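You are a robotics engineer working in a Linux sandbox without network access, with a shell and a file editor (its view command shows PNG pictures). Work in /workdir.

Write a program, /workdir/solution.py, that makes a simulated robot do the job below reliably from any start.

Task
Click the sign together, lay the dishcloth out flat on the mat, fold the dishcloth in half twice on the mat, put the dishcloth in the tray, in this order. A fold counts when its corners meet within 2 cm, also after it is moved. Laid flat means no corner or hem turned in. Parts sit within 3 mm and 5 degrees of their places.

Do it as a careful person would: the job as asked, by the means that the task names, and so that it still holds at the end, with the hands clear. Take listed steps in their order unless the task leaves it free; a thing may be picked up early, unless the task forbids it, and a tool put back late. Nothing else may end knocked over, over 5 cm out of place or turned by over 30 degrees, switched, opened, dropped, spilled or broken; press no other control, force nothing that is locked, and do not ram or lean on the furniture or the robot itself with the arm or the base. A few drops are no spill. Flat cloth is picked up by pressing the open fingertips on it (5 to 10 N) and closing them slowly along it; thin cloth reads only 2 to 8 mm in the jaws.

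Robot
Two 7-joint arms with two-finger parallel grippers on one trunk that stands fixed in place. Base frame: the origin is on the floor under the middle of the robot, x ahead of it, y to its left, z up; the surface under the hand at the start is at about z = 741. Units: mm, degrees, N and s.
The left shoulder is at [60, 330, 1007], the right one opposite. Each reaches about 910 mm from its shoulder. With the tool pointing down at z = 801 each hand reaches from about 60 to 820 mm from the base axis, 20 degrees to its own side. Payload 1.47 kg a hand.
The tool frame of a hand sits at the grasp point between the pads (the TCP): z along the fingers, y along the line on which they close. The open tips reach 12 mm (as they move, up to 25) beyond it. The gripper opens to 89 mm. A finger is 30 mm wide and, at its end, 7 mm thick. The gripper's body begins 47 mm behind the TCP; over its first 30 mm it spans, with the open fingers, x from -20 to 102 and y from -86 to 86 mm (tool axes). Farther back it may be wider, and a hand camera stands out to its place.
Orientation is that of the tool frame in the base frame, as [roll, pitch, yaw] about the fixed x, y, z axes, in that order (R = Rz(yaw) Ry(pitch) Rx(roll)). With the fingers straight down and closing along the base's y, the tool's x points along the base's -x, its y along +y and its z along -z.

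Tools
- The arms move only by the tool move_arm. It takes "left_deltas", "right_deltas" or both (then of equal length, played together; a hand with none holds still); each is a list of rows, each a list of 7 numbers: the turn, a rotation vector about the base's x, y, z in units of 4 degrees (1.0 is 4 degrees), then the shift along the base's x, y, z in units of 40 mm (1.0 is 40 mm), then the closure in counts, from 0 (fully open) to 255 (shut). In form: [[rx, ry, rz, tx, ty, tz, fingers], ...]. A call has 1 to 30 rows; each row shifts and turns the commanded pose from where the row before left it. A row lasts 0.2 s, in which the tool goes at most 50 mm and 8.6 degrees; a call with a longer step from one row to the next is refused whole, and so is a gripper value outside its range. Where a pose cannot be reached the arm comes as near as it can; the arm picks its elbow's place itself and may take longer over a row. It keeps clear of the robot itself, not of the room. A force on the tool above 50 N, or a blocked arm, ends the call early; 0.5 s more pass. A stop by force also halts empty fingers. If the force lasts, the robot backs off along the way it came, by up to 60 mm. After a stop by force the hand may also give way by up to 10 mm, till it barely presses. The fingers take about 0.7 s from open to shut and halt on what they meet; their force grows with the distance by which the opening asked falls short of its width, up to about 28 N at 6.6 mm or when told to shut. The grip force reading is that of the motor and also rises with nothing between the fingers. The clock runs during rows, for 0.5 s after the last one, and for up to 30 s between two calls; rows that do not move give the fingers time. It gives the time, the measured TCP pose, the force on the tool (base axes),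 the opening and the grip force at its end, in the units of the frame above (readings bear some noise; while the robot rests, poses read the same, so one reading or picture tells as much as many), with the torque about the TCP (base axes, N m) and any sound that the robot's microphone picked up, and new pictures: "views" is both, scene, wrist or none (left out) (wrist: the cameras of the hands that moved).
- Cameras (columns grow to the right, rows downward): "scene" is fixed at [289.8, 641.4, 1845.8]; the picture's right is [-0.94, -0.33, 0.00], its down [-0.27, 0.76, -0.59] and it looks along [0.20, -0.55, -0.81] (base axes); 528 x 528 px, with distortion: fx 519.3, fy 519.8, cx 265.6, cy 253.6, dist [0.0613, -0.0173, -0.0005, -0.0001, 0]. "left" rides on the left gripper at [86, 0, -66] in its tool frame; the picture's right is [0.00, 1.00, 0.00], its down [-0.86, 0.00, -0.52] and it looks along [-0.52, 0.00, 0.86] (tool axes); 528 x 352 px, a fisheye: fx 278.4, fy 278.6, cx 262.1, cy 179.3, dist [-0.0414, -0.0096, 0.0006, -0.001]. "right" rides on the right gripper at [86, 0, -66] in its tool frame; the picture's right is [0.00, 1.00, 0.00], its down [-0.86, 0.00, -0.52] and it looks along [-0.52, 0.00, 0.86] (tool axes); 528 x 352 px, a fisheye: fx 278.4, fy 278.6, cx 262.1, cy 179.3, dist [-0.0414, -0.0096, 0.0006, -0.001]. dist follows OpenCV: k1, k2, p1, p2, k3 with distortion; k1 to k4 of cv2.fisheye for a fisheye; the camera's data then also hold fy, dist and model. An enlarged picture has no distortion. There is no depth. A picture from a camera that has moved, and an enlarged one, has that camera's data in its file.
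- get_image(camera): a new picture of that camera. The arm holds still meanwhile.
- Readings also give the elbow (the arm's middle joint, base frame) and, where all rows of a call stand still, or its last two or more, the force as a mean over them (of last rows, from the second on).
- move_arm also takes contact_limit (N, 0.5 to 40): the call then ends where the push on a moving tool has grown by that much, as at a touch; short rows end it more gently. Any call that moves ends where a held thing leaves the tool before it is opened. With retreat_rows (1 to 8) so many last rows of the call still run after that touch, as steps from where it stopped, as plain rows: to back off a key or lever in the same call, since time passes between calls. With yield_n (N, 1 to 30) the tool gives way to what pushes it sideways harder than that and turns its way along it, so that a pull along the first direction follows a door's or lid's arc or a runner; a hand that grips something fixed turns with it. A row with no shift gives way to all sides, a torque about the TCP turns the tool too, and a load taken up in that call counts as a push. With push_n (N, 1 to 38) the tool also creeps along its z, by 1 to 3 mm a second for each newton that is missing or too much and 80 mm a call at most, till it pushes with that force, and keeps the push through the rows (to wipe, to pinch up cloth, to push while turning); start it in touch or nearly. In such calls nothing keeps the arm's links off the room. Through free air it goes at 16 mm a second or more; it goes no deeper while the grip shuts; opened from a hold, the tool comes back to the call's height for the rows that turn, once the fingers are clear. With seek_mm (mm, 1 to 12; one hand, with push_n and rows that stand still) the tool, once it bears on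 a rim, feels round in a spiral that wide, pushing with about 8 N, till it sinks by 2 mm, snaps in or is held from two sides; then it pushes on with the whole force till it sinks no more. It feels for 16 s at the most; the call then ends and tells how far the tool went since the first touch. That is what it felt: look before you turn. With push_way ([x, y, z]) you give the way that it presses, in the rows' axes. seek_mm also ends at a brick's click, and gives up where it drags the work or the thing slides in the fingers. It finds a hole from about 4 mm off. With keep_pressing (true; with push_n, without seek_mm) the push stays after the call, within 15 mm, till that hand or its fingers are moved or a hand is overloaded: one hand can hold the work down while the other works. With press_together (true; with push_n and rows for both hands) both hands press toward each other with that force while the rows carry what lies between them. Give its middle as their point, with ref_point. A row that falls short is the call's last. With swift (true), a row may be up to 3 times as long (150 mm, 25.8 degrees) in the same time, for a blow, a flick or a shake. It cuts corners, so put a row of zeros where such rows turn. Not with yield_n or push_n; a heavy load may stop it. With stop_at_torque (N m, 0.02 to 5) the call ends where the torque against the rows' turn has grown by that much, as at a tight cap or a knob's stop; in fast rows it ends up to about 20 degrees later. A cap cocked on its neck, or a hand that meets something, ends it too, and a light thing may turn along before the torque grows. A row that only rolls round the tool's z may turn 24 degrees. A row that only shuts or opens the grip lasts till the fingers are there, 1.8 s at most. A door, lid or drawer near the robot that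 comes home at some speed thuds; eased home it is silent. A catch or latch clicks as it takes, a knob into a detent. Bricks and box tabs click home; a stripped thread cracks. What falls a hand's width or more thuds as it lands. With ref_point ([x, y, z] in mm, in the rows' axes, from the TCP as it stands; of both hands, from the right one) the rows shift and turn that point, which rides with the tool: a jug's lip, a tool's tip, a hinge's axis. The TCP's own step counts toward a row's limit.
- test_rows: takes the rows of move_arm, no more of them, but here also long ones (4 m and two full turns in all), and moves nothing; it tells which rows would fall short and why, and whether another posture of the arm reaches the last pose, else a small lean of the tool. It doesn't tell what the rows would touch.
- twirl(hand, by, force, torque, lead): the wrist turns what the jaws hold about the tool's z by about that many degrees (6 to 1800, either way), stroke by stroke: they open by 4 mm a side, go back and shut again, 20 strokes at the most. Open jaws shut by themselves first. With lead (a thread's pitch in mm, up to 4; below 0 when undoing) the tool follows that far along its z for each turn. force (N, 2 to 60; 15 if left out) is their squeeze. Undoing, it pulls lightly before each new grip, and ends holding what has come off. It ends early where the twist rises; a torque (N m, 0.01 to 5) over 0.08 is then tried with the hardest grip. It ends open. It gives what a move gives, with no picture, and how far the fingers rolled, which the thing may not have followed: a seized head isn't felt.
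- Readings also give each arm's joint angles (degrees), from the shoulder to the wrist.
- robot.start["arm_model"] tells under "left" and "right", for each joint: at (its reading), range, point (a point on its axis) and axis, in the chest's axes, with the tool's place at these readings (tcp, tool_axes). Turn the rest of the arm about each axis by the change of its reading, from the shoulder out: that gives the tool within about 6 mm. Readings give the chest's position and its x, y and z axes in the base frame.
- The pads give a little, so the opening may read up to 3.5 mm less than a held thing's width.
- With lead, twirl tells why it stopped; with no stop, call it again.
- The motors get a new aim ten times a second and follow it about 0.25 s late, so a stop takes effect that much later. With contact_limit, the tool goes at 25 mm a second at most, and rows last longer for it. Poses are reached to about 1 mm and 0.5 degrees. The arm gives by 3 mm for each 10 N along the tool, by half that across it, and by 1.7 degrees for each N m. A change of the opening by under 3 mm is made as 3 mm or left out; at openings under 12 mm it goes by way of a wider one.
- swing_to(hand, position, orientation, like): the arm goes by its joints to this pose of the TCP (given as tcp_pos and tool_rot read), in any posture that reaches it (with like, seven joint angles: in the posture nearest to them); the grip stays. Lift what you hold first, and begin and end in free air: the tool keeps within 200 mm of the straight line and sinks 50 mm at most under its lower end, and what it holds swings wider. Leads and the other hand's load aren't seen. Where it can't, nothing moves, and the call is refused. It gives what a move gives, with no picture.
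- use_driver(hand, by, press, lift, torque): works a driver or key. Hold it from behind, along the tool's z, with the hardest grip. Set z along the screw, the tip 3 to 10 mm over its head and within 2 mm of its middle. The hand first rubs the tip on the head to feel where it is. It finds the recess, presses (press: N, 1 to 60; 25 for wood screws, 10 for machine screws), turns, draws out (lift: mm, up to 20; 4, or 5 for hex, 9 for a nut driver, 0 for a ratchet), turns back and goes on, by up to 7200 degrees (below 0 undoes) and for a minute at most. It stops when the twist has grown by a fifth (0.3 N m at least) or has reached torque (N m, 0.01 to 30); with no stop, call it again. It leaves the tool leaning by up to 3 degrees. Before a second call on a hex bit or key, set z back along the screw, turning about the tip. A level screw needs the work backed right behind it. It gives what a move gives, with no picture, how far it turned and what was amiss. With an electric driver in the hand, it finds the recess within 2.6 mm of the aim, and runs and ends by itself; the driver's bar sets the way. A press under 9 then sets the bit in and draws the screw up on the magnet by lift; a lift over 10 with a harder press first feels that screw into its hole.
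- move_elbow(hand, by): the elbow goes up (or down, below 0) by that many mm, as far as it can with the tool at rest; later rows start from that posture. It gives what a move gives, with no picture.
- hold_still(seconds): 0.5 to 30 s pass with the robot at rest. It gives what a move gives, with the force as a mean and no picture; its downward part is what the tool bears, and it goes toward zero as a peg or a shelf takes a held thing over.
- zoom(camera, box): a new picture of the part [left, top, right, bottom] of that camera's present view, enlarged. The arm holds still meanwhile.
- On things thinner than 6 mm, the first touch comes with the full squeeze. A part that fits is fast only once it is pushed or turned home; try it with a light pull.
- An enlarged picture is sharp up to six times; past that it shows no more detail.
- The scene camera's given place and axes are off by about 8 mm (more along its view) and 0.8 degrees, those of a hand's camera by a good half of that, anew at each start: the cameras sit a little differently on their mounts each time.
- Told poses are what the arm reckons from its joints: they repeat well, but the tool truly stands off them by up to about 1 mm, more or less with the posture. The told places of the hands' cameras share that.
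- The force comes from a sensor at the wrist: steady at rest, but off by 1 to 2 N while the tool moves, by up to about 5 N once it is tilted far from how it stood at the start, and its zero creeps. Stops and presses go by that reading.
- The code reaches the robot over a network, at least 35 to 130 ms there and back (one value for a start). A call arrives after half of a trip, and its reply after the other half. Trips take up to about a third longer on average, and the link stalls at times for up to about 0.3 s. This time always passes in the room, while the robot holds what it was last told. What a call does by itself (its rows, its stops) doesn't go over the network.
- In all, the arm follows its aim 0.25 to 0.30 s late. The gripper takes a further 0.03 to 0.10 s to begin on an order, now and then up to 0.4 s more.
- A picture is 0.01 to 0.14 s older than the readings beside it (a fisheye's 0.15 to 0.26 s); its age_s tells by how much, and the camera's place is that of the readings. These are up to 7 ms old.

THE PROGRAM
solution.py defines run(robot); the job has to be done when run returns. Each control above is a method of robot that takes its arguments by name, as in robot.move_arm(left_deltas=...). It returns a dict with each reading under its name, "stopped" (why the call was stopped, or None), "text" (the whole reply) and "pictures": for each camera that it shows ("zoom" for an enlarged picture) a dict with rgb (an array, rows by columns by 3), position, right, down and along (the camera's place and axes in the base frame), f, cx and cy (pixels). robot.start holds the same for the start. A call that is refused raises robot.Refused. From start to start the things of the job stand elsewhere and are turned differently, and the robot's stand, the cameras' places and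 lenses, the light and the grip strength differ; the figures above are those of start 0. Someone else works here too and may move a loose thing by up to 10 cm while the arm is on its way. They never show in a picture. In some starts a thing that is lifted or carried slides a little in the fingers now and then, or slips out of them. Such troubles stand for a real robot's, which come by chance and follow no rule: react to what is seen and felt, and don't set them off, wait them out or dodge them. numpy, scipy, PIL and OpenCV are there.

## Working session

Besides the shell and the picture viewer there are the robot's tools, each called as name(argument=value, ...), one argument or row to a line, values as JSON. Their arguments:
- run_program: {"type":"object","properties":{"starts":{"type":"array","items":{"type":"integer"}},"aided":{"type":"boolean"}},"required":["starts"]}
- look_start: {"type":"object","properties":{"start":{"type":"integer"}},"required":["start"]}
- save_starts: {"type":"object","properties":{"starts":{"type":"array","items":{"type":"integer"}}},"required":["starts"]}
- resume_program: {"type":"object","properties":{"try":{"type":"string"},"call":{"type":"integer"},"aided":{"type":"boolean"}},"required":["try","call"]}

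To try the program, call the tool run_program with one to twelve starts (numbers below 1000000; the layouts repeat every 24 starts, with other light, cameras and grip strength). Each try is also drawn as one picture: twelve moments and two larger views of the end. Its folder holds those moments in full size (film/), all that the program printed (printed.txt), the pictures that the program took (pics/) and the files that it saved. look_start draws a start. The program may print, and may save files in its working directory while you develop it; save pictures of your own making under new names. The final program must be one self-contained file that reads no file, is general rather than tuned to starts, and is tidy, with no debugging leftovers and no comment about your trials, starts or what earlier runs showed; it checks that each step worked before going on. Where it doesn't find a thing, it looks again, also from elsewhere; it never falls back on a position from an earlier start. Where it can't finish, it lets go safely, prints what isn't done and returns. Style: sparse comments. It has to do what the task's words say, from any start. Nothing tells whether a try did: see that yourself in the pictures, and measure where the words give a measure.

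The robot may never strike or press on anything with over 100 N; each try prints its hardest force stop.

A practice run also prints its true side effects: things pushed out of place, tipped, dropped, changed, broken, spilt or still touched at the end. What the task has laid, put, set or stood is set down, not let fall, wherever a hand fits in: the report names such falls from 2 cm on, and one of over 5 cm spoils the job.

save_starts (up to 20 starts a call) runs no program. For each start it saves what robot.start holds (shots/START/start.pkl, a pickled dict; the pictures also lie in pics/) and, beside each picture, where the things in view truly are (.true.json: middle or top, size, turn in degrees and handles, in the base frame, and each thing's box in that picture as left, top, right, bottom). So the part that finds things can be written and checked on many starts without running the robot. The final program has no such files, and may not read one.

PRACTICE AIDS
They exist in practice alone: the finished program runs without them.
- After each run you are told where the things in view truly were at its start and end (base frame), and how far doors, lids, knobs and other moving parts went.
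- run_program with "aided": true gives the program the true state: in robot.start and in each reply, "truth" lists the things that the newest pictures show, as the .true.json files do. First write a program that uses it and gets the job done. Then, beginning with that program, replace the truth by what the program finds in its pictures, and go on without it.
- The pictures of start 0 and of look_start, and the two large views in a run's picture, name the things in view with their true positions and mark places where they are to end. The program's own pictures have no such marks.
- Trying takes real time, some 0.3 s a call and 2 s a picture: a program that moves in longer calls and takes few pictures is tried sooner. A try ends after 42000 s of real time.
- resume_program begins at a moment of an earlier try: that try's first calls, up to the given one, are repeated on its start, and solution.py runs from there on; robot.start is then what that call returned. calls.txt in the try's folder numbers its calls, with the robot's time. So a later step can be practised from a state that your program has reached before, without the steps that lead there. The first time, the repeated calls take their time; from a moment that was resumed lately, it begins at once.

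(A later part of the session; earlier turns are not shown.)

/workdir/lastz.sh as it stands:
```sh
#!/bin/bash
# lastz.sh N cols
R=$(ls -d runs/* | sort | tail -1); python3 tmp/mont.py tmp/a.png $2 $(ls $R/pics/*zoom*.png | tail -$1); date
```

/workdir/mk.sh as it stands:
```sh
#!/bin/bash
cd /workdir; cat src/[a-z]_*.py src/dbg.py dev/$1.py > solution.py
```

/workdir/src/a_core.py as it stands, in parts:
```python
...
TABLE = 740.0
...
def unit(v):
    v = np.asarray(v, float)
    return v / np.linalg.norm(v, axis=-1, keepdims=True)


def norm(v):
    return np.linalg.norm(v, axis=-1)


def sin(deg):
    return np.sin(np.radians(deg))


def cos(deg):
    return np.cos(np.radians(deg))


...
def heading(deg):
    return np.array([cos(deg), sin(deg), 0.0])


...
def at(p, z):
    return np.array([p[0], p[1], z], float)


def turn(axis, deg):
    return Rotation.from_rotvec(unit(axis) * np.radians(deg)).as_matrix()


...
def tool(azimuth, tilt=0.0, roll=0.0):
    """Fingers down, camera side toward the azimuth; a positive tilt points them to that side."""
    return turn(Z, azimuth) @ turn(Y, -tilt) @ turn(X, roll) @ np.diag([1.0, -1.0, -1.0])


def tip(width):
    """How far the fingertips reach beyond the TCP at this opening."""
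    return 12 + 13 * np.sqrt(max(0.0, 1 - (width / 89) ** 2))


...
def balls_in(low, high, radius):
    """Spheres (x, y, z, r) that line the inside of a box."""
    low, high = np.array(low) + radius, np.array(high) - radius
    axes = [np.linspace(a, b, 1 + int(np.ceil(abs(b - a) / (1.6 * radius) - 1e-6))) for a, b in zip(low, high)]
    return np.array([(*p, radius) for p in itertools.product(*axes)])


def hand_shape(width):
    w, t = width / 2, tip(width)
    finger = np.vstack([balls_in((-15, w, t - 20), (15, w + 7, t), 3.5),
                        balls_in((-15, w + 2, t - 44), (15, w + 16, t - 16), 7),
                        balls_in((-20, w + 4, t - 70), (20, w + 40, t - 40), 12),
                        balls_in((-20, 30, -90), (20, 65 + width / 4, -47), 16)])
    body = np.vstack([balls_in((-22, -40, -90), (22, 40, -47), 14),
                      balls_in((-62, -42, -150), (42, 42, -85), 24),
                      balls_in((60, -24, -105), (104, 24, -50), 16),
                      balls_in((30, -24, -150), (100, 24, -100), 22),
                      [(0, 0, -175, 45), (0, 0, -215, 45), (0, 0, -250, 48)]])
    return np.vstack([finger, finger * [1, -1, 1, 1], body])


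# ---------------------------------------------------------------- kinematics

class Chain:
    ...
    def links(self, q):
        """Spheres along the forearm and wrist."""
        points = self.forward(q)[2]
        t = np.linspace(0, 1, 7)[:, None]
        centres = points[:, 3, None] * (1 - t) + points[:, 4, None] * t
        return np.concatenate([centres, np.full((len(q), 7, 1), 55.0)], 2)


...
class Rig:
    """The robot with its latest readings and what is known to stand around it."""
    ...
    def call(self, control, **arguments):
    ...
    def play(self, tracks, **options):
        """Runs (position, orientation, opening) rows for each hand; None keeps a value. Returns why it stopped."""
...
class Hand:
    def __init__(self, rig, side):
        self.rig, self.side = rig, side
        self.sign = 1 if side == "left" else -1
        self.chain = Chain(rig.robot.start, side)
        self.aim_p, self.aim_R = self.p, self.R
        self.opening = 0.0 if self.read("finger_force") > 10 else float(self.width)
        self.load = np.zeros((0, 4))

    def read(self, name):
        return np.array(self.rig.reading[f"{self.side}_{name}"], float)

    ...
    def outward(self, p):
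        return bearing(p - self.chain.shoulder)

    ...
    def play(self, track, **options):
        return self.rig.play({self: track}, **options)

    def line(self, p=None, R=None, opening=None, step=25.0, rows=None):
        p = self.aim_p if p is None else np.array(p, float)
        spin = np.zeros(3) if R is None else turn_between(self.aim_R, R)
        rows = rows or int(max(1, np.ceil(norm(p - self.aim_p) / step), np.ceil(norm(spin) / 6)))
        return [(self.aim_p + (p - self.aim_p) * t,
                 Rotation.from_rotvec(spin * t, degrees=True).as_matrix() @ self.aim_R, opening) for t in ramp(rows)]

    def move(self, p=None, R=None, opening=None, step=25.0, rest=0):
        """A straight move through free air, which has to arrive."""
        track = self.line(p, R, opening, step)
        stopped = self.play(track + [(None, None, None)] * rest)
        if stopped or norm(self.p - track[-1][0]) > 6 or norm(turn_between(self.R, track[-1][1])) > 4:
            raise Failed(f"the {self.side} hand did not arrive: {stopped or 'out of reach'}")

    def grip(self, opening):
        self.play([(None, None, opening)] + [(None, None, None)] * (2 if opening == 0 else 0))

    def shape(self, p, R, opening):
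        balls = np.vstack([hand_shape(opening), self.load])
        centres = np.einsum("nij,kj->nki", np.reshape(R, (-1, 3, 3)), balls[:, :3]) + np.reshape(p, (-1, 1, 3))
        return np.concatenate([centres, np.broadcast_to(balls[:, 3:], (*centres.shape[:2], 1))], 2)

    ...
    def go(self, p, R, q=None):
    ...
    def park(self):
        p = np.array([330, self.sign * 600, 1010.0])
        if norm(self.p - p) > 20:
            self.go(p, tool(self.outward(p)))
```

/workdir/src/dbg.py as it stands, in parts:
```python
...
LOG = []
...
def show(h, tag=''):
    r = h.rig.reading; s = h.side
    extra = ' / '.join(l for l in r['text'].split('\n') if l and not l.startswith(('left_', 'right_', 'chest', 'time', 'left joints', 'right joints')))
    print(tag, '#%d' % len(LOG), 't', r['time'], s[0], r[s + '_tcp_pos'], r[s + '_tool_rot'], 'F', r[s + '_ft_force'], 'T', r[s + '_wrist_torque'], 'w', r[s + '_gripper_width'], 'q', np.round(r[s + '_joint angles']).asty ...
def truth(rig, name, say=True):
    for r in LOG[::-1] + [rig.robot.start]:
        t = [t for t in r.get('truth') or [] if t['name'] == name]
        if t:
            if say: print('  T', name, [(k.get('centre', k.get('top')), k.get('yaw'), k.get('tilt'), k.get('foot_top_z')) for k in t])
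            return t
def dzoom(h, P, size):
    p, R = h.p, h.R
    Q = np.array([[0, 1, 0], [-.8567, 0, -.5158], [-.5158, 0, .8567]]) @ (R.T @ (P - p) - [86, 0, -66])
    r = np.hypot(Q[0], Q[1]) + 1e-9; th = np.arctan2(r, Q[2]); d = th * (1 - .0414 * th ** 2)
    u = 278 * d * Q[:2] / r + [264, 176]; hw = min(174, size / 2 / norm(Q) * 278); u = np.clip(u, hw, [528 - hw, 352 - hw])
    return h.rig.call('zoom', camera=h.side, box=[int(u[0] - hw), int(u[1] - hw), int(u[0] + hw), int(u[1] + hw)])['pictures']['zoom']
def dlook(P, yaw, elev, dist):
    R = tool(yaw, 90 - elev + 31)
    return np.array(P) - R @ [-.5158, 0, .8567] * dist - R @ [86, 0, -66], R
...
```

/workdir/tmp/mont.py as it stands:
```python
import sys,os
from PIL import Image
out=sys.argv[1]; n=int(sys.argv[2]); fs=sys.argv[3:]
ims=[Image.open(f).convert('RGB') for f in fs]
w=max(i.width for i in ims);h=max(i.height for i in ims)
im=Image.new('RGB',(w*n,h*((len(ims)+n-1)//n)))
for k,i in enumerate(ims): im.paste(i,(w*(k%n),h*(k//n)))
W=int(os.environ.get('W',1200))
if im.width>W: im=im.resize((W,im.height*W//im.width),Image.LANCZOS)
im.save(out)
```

View /workdir/tmp/a.png

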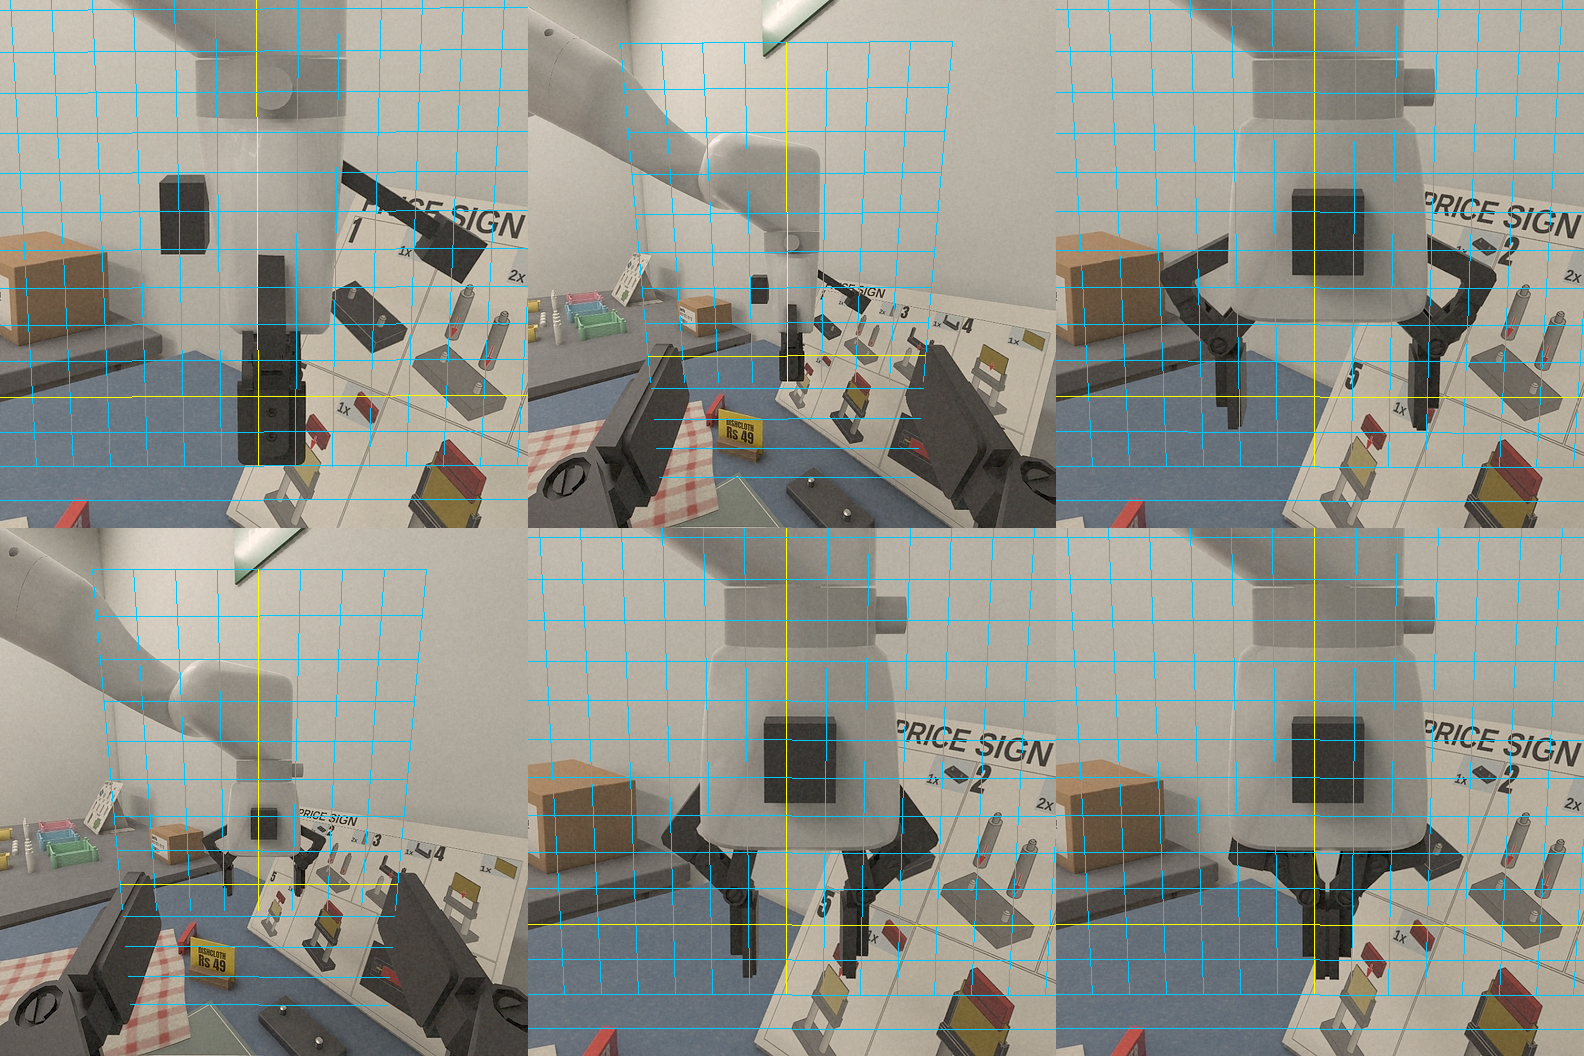

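```bash
cd /workdir; python3 - <<'EOF'
s=open('src/a_core.py').read()
a=s.index('def hand_shape'); b=s.index('# ---------------------------------------------------------------- kinematics')
s=s[:a]+'''def hand_shape(width):
    w, t = width / 2, tip(width)
    linkage = [(x, w + y, t - z, 10) for x in (-4, 4) for y, z in ((10, 46), (22, 55), (34, 64), (42 - w / 5, 68 + w / 4))]
    finger = np.vstack([balls_in((-15, w, t - 14), (15, w + 7, t), 3.5),
                        balls_in((-15, w, t - 44), (15, w + 14, t - 13), 7), linkage])
    body = np.vstack([balls_in((-24, -51, -75), (24, 51, -46), 12),
                      balls_in((-36, -52, -175), (36, 52, -70), 26),
                      balls_in((-54, -18, -122), (-30, 18, -80), 12),
                      balls_in((76, -20, -102), (110, 20, -60), 14),
                      [(45, 0, -115, 12), (65, 0, -103, 12), (0, 0, -200, 44), (0, 0, -245, 48)]])
    return np.vstack([finger, finger * [1, -1, 1, 1], body])


'''+s[b:]
s=s.replace("np.full((len(q), 7, 1), 55.0)","np.full((len(q), 7, 1), 50.0)")
open('src/a_core.py','w').write(s)
EOF
cat > dev/e32.py <<'EOF'
def run(robot):
    rig=Rig(robot); L,h=rig.hands
    L.park()
    F=np.array(truth(rig,'sign foot')[0]['centre']); P=truth(rig,'sign post')
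    t=min(P,key=lambda t:t['centre'][0]); C=np.array(t['centre']); a=t['yaw']; A=heading(a); al=20
    R=tool(a,-al); G=C+A*0; zt=R[:,2]
    tz=741.2+24.7*cos(al)+15*sin(al); d=(tz-749)/cos(al); T=G-zt*d
    h.go(T+Z*90,R); h.move(T+Z*12,opening=40); h.move(T,step=4); show(h); dzoom(h,C,110)
    h.grip(0); show(h); dzoom(h,C,110); truth(rig,'sign post')
    h.move(T+Z*110); show(h); dzoom(h,h.p+zt*d,110); truth(rig,'sign post')
    peg=at(F,755)+[0,32,0]; az=h.outward(peg); R=tool(az,90-al); zt=R[:,2]
    T=peg+Z*35.5-zt*d
    h.go(T+Z*70,R); show(h)
    h.move(T+Z*16,step=15); show(h); dzoom(h,peg+Z*30,70); truth(rig,'sign post')
    p,R2=dlook(peg+Z*15,az-90,45,215); L.go(p,R2); dzoom(L,peg+Z*40,130); dzoom(L,peg+Z*15,45)
    for z in (9,6,4,2,0,-2,-4,-6,-8):
        h.move(T+Z*z,step=2) if z>9 else h.play(h.line(T+Z*z,step=1)); show(h,z)
        if z in (6,0,-8): dzoom(L,peg+Z*15,45); truth(rig,'sign post')
        if h.force[2]>32: break
    h.grip(40); show(h); h.move(h.p-heading(az)*50+Z*20);dzoom(L,peg+Z*15,45); truth(rig,'sign post'); truth(rig,'sign foot')
    pickle.dump(LOG,open('log.pkl','wb'))
EOF
./mk.sh e32
```

```text
(no output)
```

run_program(
  starts=[7],
  aided=true,
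)

```text
start 7: the program ran to its end; ended at 36 s after 32 calls; force stops 0; side effects: offer block tipped; picture: runs/042_start7/film.png
truly, at the start (base frame, mm): card frame middle [712.0, -244.0, 768.0], turned 175.0 degrees; offer card middle [581.0, 219.0, 778.0], turned -60.0 degrees; header clip middle [592.0, 334.0, 755.0], turned -137.0 degrees; sign post middle [651.0, -147.0, 749.0], turned -98.0 degrees; sign post middle [597.0, -94.0, 749.0], turned 95.0 degrees; dishcloth middle [361.0, 337.0, 739.0], its own corners [[212.0, 542.0, 741.0], [173.0, 276.0, 679.0], [502.0, 141.0, 742.0], [592.0, 407.0, 741.0]], 100% lying open; mat top [390.0, -50.0, 741.0], turned -90.0 degrees; show tray top [499.0, -434.0, 744.0], turned -95.0 degrees; tray middle [499.0, -434.0, 771.0], turned -95.0 degrees; card block middle [579.0, 218.0, 750.0], turned -60.0 degrees; sign foot middle [615.0, 50.0, 752.0], turned -90.0 degrees; leaflet middle [812.0, 90.0, 873.0], turned -90.0 degrees
truly, at the end (base frame, mm): card frame middle [712.0, -244.0, 768.0], turned 175.0 degrees; offer card middle [526.0, 187.0, 749.0], turned -58.0 degrees; header clip middle [592.0, 334.0, 755.0], turned -137.0 degrees; sign post middle [651.0, -147.0, 749.0], turned -98.0 degrees; sign post middle [615.0, 82.0, 791.0], turned -144.0 degrees; dishcloth middle [361.0, 337.0, 739.0], its own corners [[212.0, 542.0, 741.0], [173.0, 276.0, 679.0], [502.0, 141.0, 742.0], [592.0, 407.0, 741.0]], 100% lying open; mat top [390.0, -50.0, 741.0], turned -90.0 degrees; show tray top [499.0, -434.0, 744.0], turned -95.0 degrees; card block middle [558.0, 206.0, 754.0], turned -59.0 degrees; sign foot middle [615.0, 50.0, 752.0], turned -90.0 degrees; leaflet middle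 [812.0, 90.0, 873.0], turned -90.0 degrees
0.02, 0.01] w 18.0 q [32, 34, -1, 84, -18, 72, -56] 
  T sign post [([651.0, -147.0, 749.0], -98.0, 90, [740.0, 758.0]), ([597.0, -94.0, 860.0], -168.0, 90, [850.0, 869.0])]
 #11 t 16.4 r [598.3, 69.4, 867.8] [179.8, -69.9, 36.6] F [-0.6, 1.0, -1.6] T [0.05, -0.16, -0.15] w 18.0 q [36, 43, 1, 120, 1, -53, -1] 
 #12 t 17.8 r [598.6, 69.5, 814.5] [179.7, -69.9, 36.8] F [-0.8, 0.9, -1.1] T [0.02, -0.13, -0.17] w 18.0 q [36, 52, 1, 116, 0, -58, -1] 
  T sign post [([651.0, -147.0, 749.0], -98.0, 90, [740.0, 758.0]), ([615.0, 82.0, 807.0], -144.0, 0, [771.0, 842.0])]
9 #18 t 24.5 r [598.2, 69.6, 806.9] [179.6, -69.9, 36.8] F [-0.7, 0.6, -1.2] T [0.03, -0.13, -0.12] w 18.0 q [36, 53, 1, 115, 0, -58, -1] 
6 #19 t 25.6 r [598.6, 69.6, 804.0] [179.6, -69.9, 36.8] F [-0.4, 0.8, -1.2] T [0.01, -0.11, -0.12] w 18.0 q [36, 54, 1, 114, 0, -58, -1] 
  T sign post [([651.0, -147.0, 749.0], -98.0, 90, [740.0, 758.0]), ([615.0, 82.0, 797.0], -144.0, 0, [761.0, 832.0])]
4 #21 t 26.7 r [598.6, 69.8, 801.8] [179.6, -69.9, 36.8] F [-0.5, 1.0, -1.3] T [0.02, -0.13, -0.15] w 18.0 q [36, 54, 1, 114, 0, -58, -1] 
2 #22 t 27.6 r [598.7, 69.9, 800.7] [179.6, -69.9, 36.8] F [-0.6, 0.9, -1.3] T [0.03, -0.13, -0.14] w 18.0 q [36, 54, 1, 114, 0, -58, -1] 
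0 #23 t 28.6 r [598.7, 69.7, 798.2] [179.6, -69.9, 36.8] F [-1.0, 0.9, -1.0] T [0.01, -0.14, -0.18] w 18.0 q [36, 55, 1, 114, 0, -59, -1] 
  T sign post [([651.0, -147.0, 749.0], -98.0, 90, [740.0, 758.0]), ([615.0, 82.0, 791.0], -144.0, 0, [755.0, 826.0])]
-2 #25 t 29.6 r [599.0, 69.9, 798.0] [179.6, -70.1, 36.8] F [-1.6, 0.2, 2.2] T [0.03, -0.14, -0.16] w 18.0 q [36, 55, 1, 114, 0, -59, -1] 
-4 #26 t 30.6 r [598.9, 70.0, 797.8] [179.6, -70.4, 36.8] F [-1.1, 0.2, 4.5] T [0.06, -0.19, -0.15] w 18.0 q [36, 56, 1, 113, 0, -59, -1] 
-6 #27 t 31.6 r [599.2, 70.2, 797.7] [179.6, -70.7, 36.8] F [-1.7, -0.3, 6.9] T [0.09, -0.23, -0.15] w 18.0 q [36, 56, 1, 113, 0, -60, -1] 
-8 #28 t 32.6 r [599.3, 70.4, 797.5] [179.5, -70.8, 36.8] F [-2.1, -0.5, 8.0] T [0.1, -0.25, -0.16] w 18.0 q [36, 56, 1, 113, 0, -60, -1] 
  T sign post [([651.0, -147.0, 749.0], -98.0, 90, [740.0, 758.0]), ([616.0, 83.0, 791.0], -144.0, 1, [755.0, 826.0])]
 #30 t 34.6 r [599.1, 70.3, 797.7] [179.5, -70.8, 36.8] F [-0.6, 0.8, -0.7] T [0.02, -0.13, -0.14] w 40.0 q [36, 56, 1, 113, 0, -60, -1] 
  T sign post [([651.0, -147.0, 749.0], -98.0, 90, [740.0, 758.0]), ([615.0, 82.0, 791.0], -144.0, 0, [755.0, 826.0])]
  T sign foot [([615.0, 50.0, 752.0], -90.0, 0, [740.0, 765.0])]
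```

```bash
cd /workdir; W=1600 ./lastz.sh 12 4
```

```text
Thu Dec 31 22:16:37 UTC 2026
```

View /workdir/tmp/a.png

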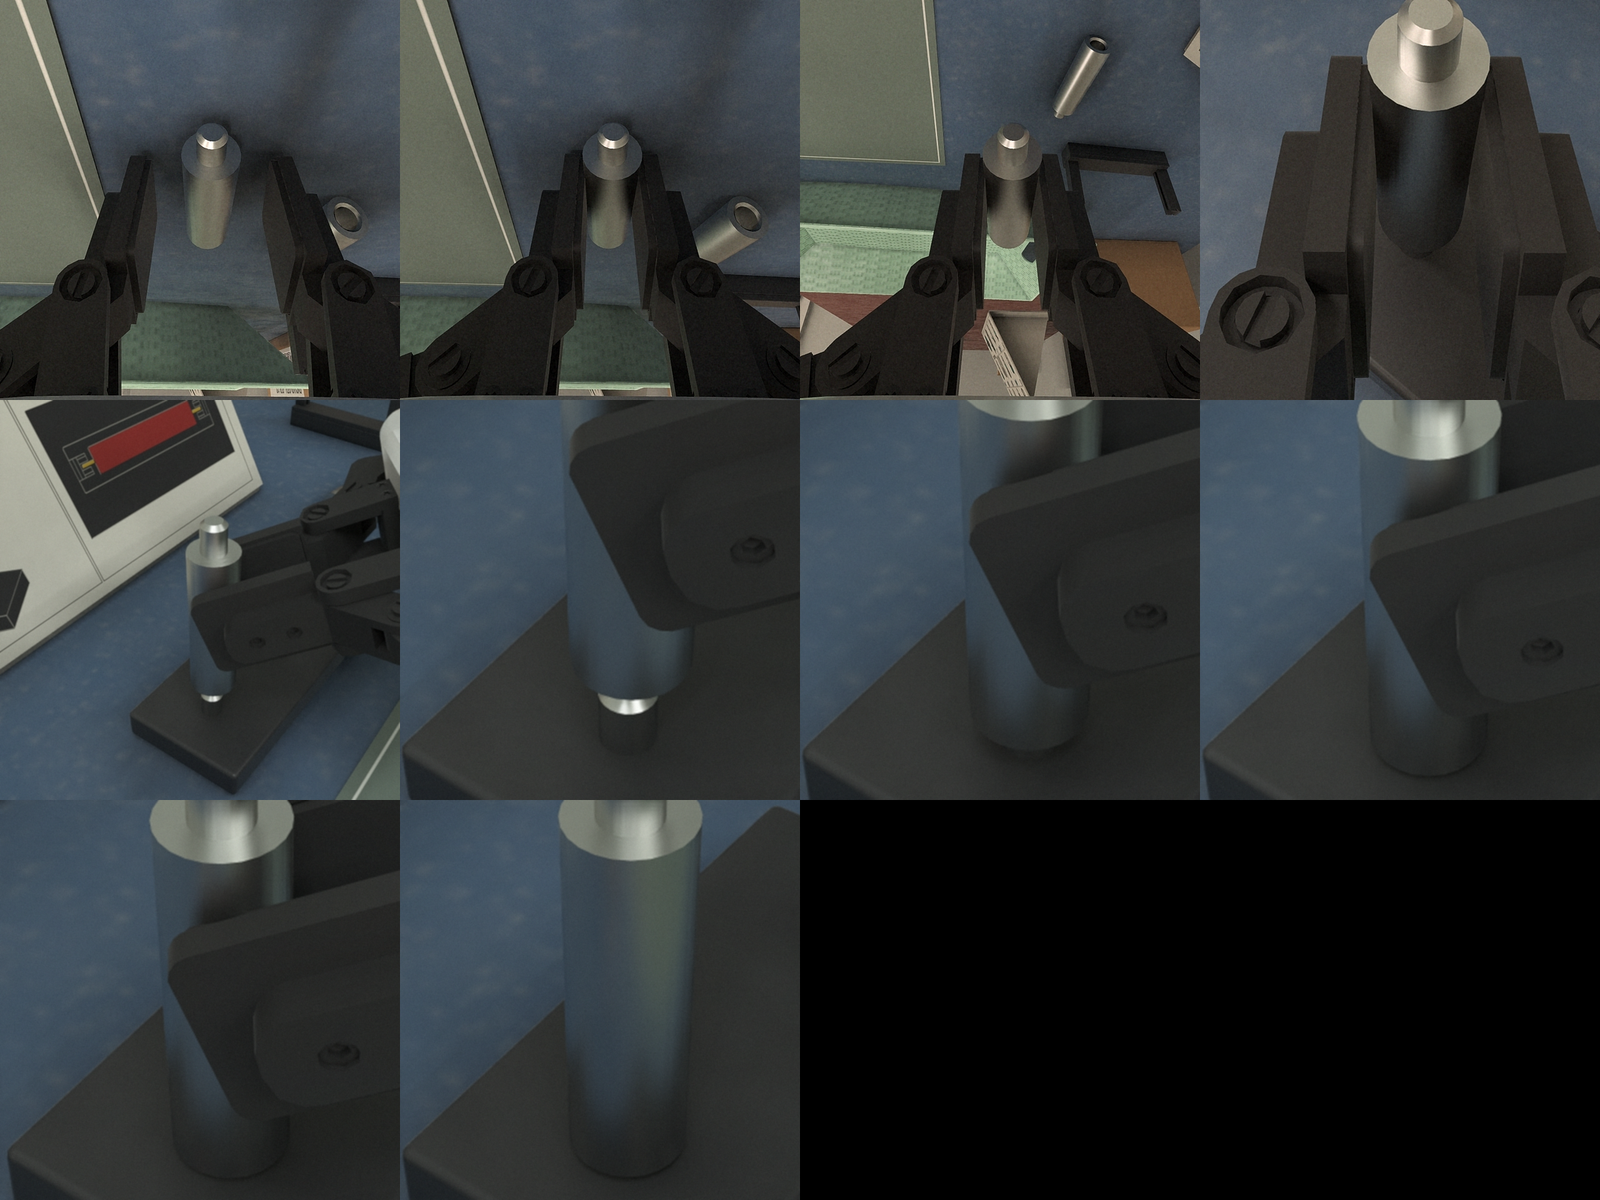

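```bash
cd /workdir; cat > dev/e33.py <<'EOF'
def run(robot):
    rig=Rig(robot); L,h=rig.hands
    h.aim_R=tool(36.6,70); T=np.array([598.4,69.6,798.0]); u=heading(36.6); v=heading(126.6)
    for off in (u*2,-u*2,v*2,-v*2,u*3,-u*3,v*3,-v*3,u*4,-v*4):
        h.move(T+off+Z*16,step=8,rest=1); p0=h.p
        s=h.play(h.line(T+off-Z*4,step=2),contact_limit=3)
        print(off,'at',((p0-T)@u).round(1),((p0-T)@v).round(1),'->',(h.p-T).round(1),h.force,bool(s)); 
        h.move(at(h.aim_p,T[2]+16),step=8)
    dzoom(h,h.p,200); truth(rig,'sign foot'); truth(rig,'sign post')
    h.move(T+Z*16,step=8,rest=1); h.play(h.line(T-Z*4,step=2),contact_limit=3); show(h)
    for F in (10,15,20,25,30,36):
        h.play([(None,None,None)]*6,push_n=F,push_way=[0,0,-1]); show(h,F)
    dzoom(h,h.p,200); truth(rig,'sign foot'); truth(rig,'sign post')
    h.move(h.p+Z*6,step=2,rest=2); show(h); dzoom(h,h.p,200); truth(rig,'sign foot'); truth(rig,'sign post')
EOF
./mk.sh e33
```

```text
(no output)
```

resume_program(
  try="042_start7",
  call=12,
  aided=true,
)

```text
start 7: the program crashed; ended at 72 s after 41 calls; force stops 0; side effects: price post1 is still touched; picture: runs/043_start7/film.png
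truly, at the start (base frame, mm): card frame middle [712.0, -244.0, 768.0], turned 175.0 degrees; offer card middle [581.0, 219.0, 778.0], turned -60.0 degrees; header clip middle [592.0, 334.0, 755.0], turned -137.0 degrees; sign post middle [651.0, -147.0, 749.0], turned -98.0 degrees; sign post middle [597.0, -94.0, 749.0], turned 95.0 degrees; dishcloth middle [361.0, 337.0, 739.0], its own corners [[212.0, 542.0, 741.0], [173.0, 276.0, 679.0], [502.0, 141.0, 742.0], [592.0, 407.0, 741.0]], 100% lying open; mat top [390.0, -50.0, 741.0], turned -90.0 degrees; show tray top [499.0, -434.0, 744.0], turned -95.0 degrees; tray middle [499.0, -434.0, 771.0], turned -95.0 degrees; card block middle [579.0, 218.0, 750.0], turned -60.0 degrees; sign foot middle [615.0, 50.0, 752.0], turned -90.0 degrees; leaflet middle [812.0, 90.0, 873.0], turned -90.0 degrees
truly, at the end (base frame, mm): card frame middle [712.0, -244.0, 768.0], turned 175.0 degrees; offer card middle [581.0, 219.0, 778.0], turned -60.0 degrees; header clip middle [592.0, 334.0, 755.0], turned -137.0 degrees; sign post middle [651.0, -147.0, 749.0], turned -98.0 degrees; sign post middle [615.0, 82.0, 790.0], turned -143.0 degrees; dishcloth middle [361.0, 337.0, 739.0], its own corners [[212.0, 542.0, 741.0], [173.0, 276.0, 679.0], [502.0, 141.0, 742.0], [592.0, 407.0, 741.0]], 100% lying open; mat top [390.0, -50.0, 741.0], turned -90.0 degrees; show tray top [499.0, -434.0, 744.0], turned -95.0 degrees; sign foot middle [615.0, 50.0, 752.0], turned -90.0 degrees; card block middle [579.0, 218.0, 750.0], turned -60.0 degrees; leaflet middle [812.0, 90.0, 873.0], turned -90.0 degrees
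9 -0.  ] at -3.1 -0.5 -> [-1.9 -2.   9.6] [-0.5  1.  -0.6] True
[-1.79  2.41  0.  ] at -0.3 3.2 -> [-0.4  1.7  7. ] [ 0.8  0.5 -0.2] True
[ 1.79 -2.41 -0.  ] at -1.1 -1.6 -> [ 0.  -2.2  8.2] [-0.4  0.5 -1.4] True
[3.21 2.38 0.  ] at 4.6 0.6 -> [3.8 3.3 9.3] [-0.7  0.9 -0.8] True
[ 2.38 -3.21 -0.  ] at -1.1 -3.9 -> [ 2.2 -3.3  9.3] [-0.1  0.9 -0.8] True
  T sign foot [([615.0, 50.0, 752.0], -90.0, 0, [740.0, 765.0])]
  T sign post [([651.0, -147.0, 749.0], -98.0, 90, [740.0, 758.0]), ([616.0, 78.0, 807.0], -143.0, 1, [771.0, 842.0])]
 #33 t 59.5 r [598.5, 69.6, 797.8] [179.8, -70.1, 36.6] F [-0.5, 0.9, -0.5] T [0.04, -0.16, -0.14] w 18.0 q [35, 55, 2, 114, 0, -59, -2] stopped in row 10 (right hand): the force on the tool changed by as much as was asked; the commanded pose now lies on the row's line, as far along as the tool got
10 #34 t 61.3 r [599.3, 70.4, 796.9] [179.9, -71.2, 36.6] F [-2.6, 0.1, 10.0] T [0.15, -0.29, -0.16] w 18.0 q [35, 56, 2, 113, 0, -60, -2] 
15 #35 t 63.1 r [599.3, 70.5, 795.1] [179.9, -71.5, 36.6] F [-4.1, -1.1, 13.4] T [0.18, -0.31, -0.15] w 18.0 q [35, 57, 2, 112, 0, -61, -2] heard: snap
20 #36 t 64.9 r [600.5, 71.4, 792.9] [179.4, -72.1, 37.0] F [-4.0, -1.3, 19.3] T [0.14, -0.38, -0.2] w 18.0 q [35, 58, 2, 112, 0, -62, -2] 
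25 #37 t 66.6 r [600.5, 71.4, 792.6] [179.8, -72.5, 36.6] F [-6.2, -3.5, 25.0] T [0.19, -0.32, -0.15] w 18.0 q [35, 58, 2, 111, 0, -62, -2] 
30 #38 t 68.4 r [601.1, 71.7, 789.7] [179.9, -73.1, 36.6] F [-5.9, -2.4, 27.7] T [0.31, -0.48, -0.16] w 18.0 q [35, 59, 2, 110, 0, -63, -2] 
36 #39 t 70.2 r [602.1, 72.7, 786.1] [179.8, -73.5, 36.7] F [-7.4, -4.2, 35.1] T [0.26, -0.4, -0.13] w 18.0 q [35, 60, 2, 110, 0, -63, -2] 
  T sign foot [([615.0, 50.0, 752.0], -90.0, 0, [740.0, 765.0])]
  T sign post [([651.0, -147.0, 749.0], -98.0, 90, [740.0, 758.0]), ([615.0, 82.0, 790.0], -143.0, 0, [754.0, 825.0])]
Traceback (most recent call last):
  File "solution.py", line 387, in run
    h.move(h.p+Z*6,step=2,rest=2); show(h); dzoom(h,h.p,200); truth(rig,'sign foot'); truth(rig,'sign post')
    ~~~~~~^^^^^^^^^^^^^^^^^^^^^^^
  File "solution.py", line 277, in move
    raise Failed(f"the {self.side} hand did not arrive: {stopped or 'out of reach'}")
<run_path>.Failed: the right hand did not arrive: out of reach
```

```bash
cd /workdir; cat $(ls -d runs/* | tail -1)/printed.txt | cut -c1-330
```

```text
[1.61 1.19 0.  ] at 1.8 0.1 -> [1.5 1.3 0.2] [-0.9  0.8 -0.3] True
[-1.61 -1.19 -0.  ] at -1.6 0.3 -> [-1.4 -0.9  0.3] [-0.5  1.1 -0.4] True
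[-1.19  1.61  0.  ] at -0.4 2.0 -> [-1.9  1.7  8.2] [-0.4  0.9 -1.3] True
[ 1.19 -1.61 -0.  ] at 0.2 -2.5 -> [ 1.5 -1.7  9.3] [-0.9  1.  -0.9] True
[2.41 1.79 0.  ] at 3.1 0.1 -> [2.4 2.  9.1] [-0.5  0.9 -1.2] True
[-2.41 -1.79 -0.  ] at -3.1 -0.5 -> [-1.9 -2.   9.6] [-0.5  1.  -0.6] True
[-1.79  2.41  0.  ] at -0.3 3.2 -> [-0.4  1.7  7. ] [ 0.8  0.5 -0.2] True
[ 1.79 -2.41 -0.  ] at -1.1 -1.6 -> [ 0.  -2.2  8.2] [-0.4  0.5 -1.4] True
[3.21 2.38 0.  ] at 4.6 0.6 -> [3.8 3.3 9.3] [-0.7  0.9 -0.8] True
[ 2.38 -3.21 -0.  ] at -1.1 -3.9 -> [ 2.2 -3.3  9.3] [-0.1  0.9 -0.8] True
  T sign foot [([615.0, 50.0, 752.0], -90.0, 0, [740.0, 765.0])]
  T sign post [([651.0, -147.0, 749.0], -98.0, 90, [740.0, 758.0]), ([616.0, 78.0, 807.0], -143.0, 1, [771.0, 842.0])]
 #33 t 59.5 r [598.5, 69.6, 797.8] [179.8, -70.1, 36.6] F [-0.5, 0.9, -0.5] T [0.04, -0.16, -0.14] w 18.0 q [35, 55, 2, 114, 0, -59, -2] stopped in row 10 (right hand): the force on the tool changed by as much as was asked; the commanded pose now lies on the row's line, as far along as the tool got
10 #34 t 61.3 r [599.3, 70.4, 796.9] [179.9, -71.2, 36.6] F [-2.6, 0.1, 10.0] T [0.15, -0.29, -0.16] w 18.0 q [35, 56, 2, 113, 0, -60, -2] 
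15 #35 t 63.1 r [599.3, 70.5, 795.1] [179.9, -71.5, 36.6] F [-4.1, -1.1, 13.4] T [0.18, -0.31, -0.15] w 18.0 q [35, 57, 2, 112, 0, -61, -2] heard: snap
20 #36 t 64.9 r [600.5, 71.4, 792.9] [179.4, -72.1, 37.0] F [-4.0, -1.3, 19.3] T [0.14, -0.38, -0.2] w 18.0 q [35, 58, 2, 112, 0, -62, -2] 
25 #37 t 66.6 r [600.5, 71.4, 792.6] [179.8, -72.5, 36.6] F [-6.2, -3.5, 25.0] T [0.19, -0.32, -0.15] w 18.0 q [35, 58, 2, 111, 0, -62, -2] 
30 #38 t 68.4 r [601.1, 71.7, 789.7] [179.9, -73.1, 36.6] F [-5.9, -2.4, 27.7] T [0.31, -0.48, -0.16] w 18.0 q [35, 59, 2, 110, 0, -63, -2] 
36 #39 t 70.2 r [602.1, 72.7, 786.1] [179.8, -73.5, 36.7] F [-7.4, -4.2, 35.1] T [0.26, -0.4, -0.13] w 18.0 q [35, 60, 2, 110, 0, -63, -2] 
  T sign foot [([615.0, 50.0, 752.0], -90.0, 0, [740.0, 765.0])]
  T sign post [([651.0, -147.0, 749.0], -98.0, 90, [740.0, 758.0]), ([615.0, 82.0, 790.0], -143.0, 0, [754.0, 825.0])]
Traceback (most recent call last):
  File "solution.py", line 387, in run
    h.move(h.p+Z*6,step=2,rest=2); show(h); dzoom(h,h.p,200); truth(rig,'sign foot'); truth(rig,'sign post')
    ~~~~~~^^^^^^^^^^^^^^^^^^^^^^^
  File "solution.py", line 277, in move
    raise Failed(f"the {self.side} hand did not arrive: {stopped or 'out of reach'}")
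<run_path>.Failed: the right hand did not arrive: out of reach
```

```bash
cd /workdir; cat > src/b_view.py <<'EOF'
# ---------------------------------------------------------------- cameras

class View:
    """A hand camera's picture; the mount is a turn and a shift that correct the told camera, in tool axes."""

    def __init__(self, picture, p, R, width, mount=np.zeros(6)):
        self.picture, self.p, self.R, self.width = picture, p, R, float(width)
        self.rgb = picture["rgb"].astype(np.float32)
        self.size = np.array(self.rgb.shape[1::-1])
        self.focal = np.array([picture["f"], picture.get("fy", picture["f"])])
        self.middle = np.array([picture["cx"], picture["cy"]])
        self.fisheye = picture["dist"] if picture.get("model") == "fisheye" else None
        self.mounted(mount)

    def mounted(self, mount):
        twist = Rotation.from_rotvec(self.R @ mount[3:], degrees=True).as_matrix()
        self.origin = self.picture["position"] + self.R @ mount[:3]
        self.axes = np.array([self.picture[k] for k in ("right", "down", "along")]) @ twist.T
        return self

    def project(self, points):
        q = (points - self.origin) @ self.axes.T
        if self.fisheye is None:
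            return q[..., :2] / np.maximum(q[..., 2:], 1) * self.focal + self.middle
        r = norm(q[..., :2])[..., None] + 1e-9
        angle = np.minimum(np.arctan2(r, q[..., 2:]), 1.4)
        return q[..., :2] / r * angle * np.polyval([*self.fisheye[::-1], 1], angle ** 2) * self.focal + self.middle

    def rays(self, pixels):
        q = (np.asarray(pixels, float) - self.middle) / self.focal
        if self.fisheye is None:
            return unit(np.concatenate([q, np.ones_like(q[..., :1])], -1)) @ self.axes
        angle = r = norm(q)[..., None] + 1e-9
        for _ in range(6):
            angle = r / np.polyval([*self.fisheye[::-1], 1], angle ** 2)
        return np.concatenate([q / r * np.sin(angle), np.cos(angle)], -1) @ self.axes

    def onto(self, pixels, z):
        rays = self.rays(pixels)
        return self.origin + rays * (z - self.origin[2]) / np.minimum(rays[..., 2:], -1e-3)


class Eye:
    def __init__(self, hand):
        self.hand, self.mount = hand, np.zeros(6)
        start = hand.rig.robot.start
        first = start["pictures"].get(hand.side) or hand.rig.call("get_image", camera=hand.side)["pictures"][hand.side]
        self.lens = View(first, hand.p, hand.R, hand.width)
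        self.place = hand.R.T @ (first["position"] - hand.p)
        self.axis = hand.R.T @ first["along"]

    def view(self, picture):
        return View(picture, self.hand.p, self.hand.R, self.hand.width, self.mount)

    def wide(self):
        return self.view(self.hand.rig.call("get_image", camera=self.hand.side)["pictures"][self.hand.side])

    def zoom(self, point, size):
        """An enlarged picture about this many millimetres across."""
        hand, lens = self.hand, self.lens.mounted(self.mount)
        point = lens.p + lens.R @ hand.R.T @ (point - hand.p)
        half = np.clip(np.arctan(size / 2 / norm(point - lens.origin)) * lens.focal[0], 30, lens.size[1] / 2 - 1)
        middle = np.clip(lens.project(point), half, lens.size - half)
        box = [int(v) for v in (*(middle - half), *(middle + half))]
        return self.view(hand.rig.call("zoom", camera=hand.side, box=box)["pictures"]["zoom"])

    def pose(self, point, R, distance, pitch=0.0):
        """Where the TCP has to be to see the point at this distance, so many degrees above the picture's middle."""
        return point - R @ (turn(Y, pitch) @ self.axis * distance + self.place)
EOF
python3 - <<'EOF'
s=open('/workdir/src/a_core.py').read()
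s=s.replace("        self.load = np.zeros((0, 4))\n","        self.load = np.zeros((0, 4))\n        self.eye = Eye(self)\n")
open('/workdir/src/a_core.py','w').write(s)
EOF
cat > dev/e34.py <<'EOF'
def run(robot):
    rig=Rig(robot); L,Rr=rig.hands; out={}
    F=truth(rig,'mat')
    def keep(k,v): out[k]=(v.picture,v.p,v.R,v.width)
    Rr.park()
    for h,spots in ((L,((430,400),(640,420),(640,140))),(Rr,((640,-60),(640,-350),(440,-130)))):
        for i,s in enumerate(spots):
            R=tool(h.outward(at(s,0)) if s[0]<500 else 0,31 if s[0]>500 else 20); h.go(h.eye.pose(at(s,TABLE),R,390),R); keep((h.side,'survey',i),h.eye.wide())
        if h is L: R=tool(-40,20); h.go(np.array([440,-20,900.]),R)
        else: h.go(at(h.p,900),h.aim_R)
        for s in (1,-1): keep((h.side,'finger',89,s),h.eye.zoom(h.p+h.R@[0,s*46,0],60))
        for w in (40,0):
            h.move(opening=w,rest=3); keep((h.side,'finger',w,0),h.eye.zoom(h.p+h.R@[0,0,8],90 if w else 60))
        h.move(opening=89,rest=2); h.park()
    tr={}
    for r in [robot.start]+LOG:
        for t in r.get('truth') or []: tr[(t['name'],tuple(np.round(np.array(t.get('centre',t.get('top')))/30)) if 'post' in t['name'] else 0)]=t
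    out['truth']=list(tr.values()); pickle.dump(out,open('out.pkl','wb'))
EOF
./mk.sh e34
```

```text
(no output)
```

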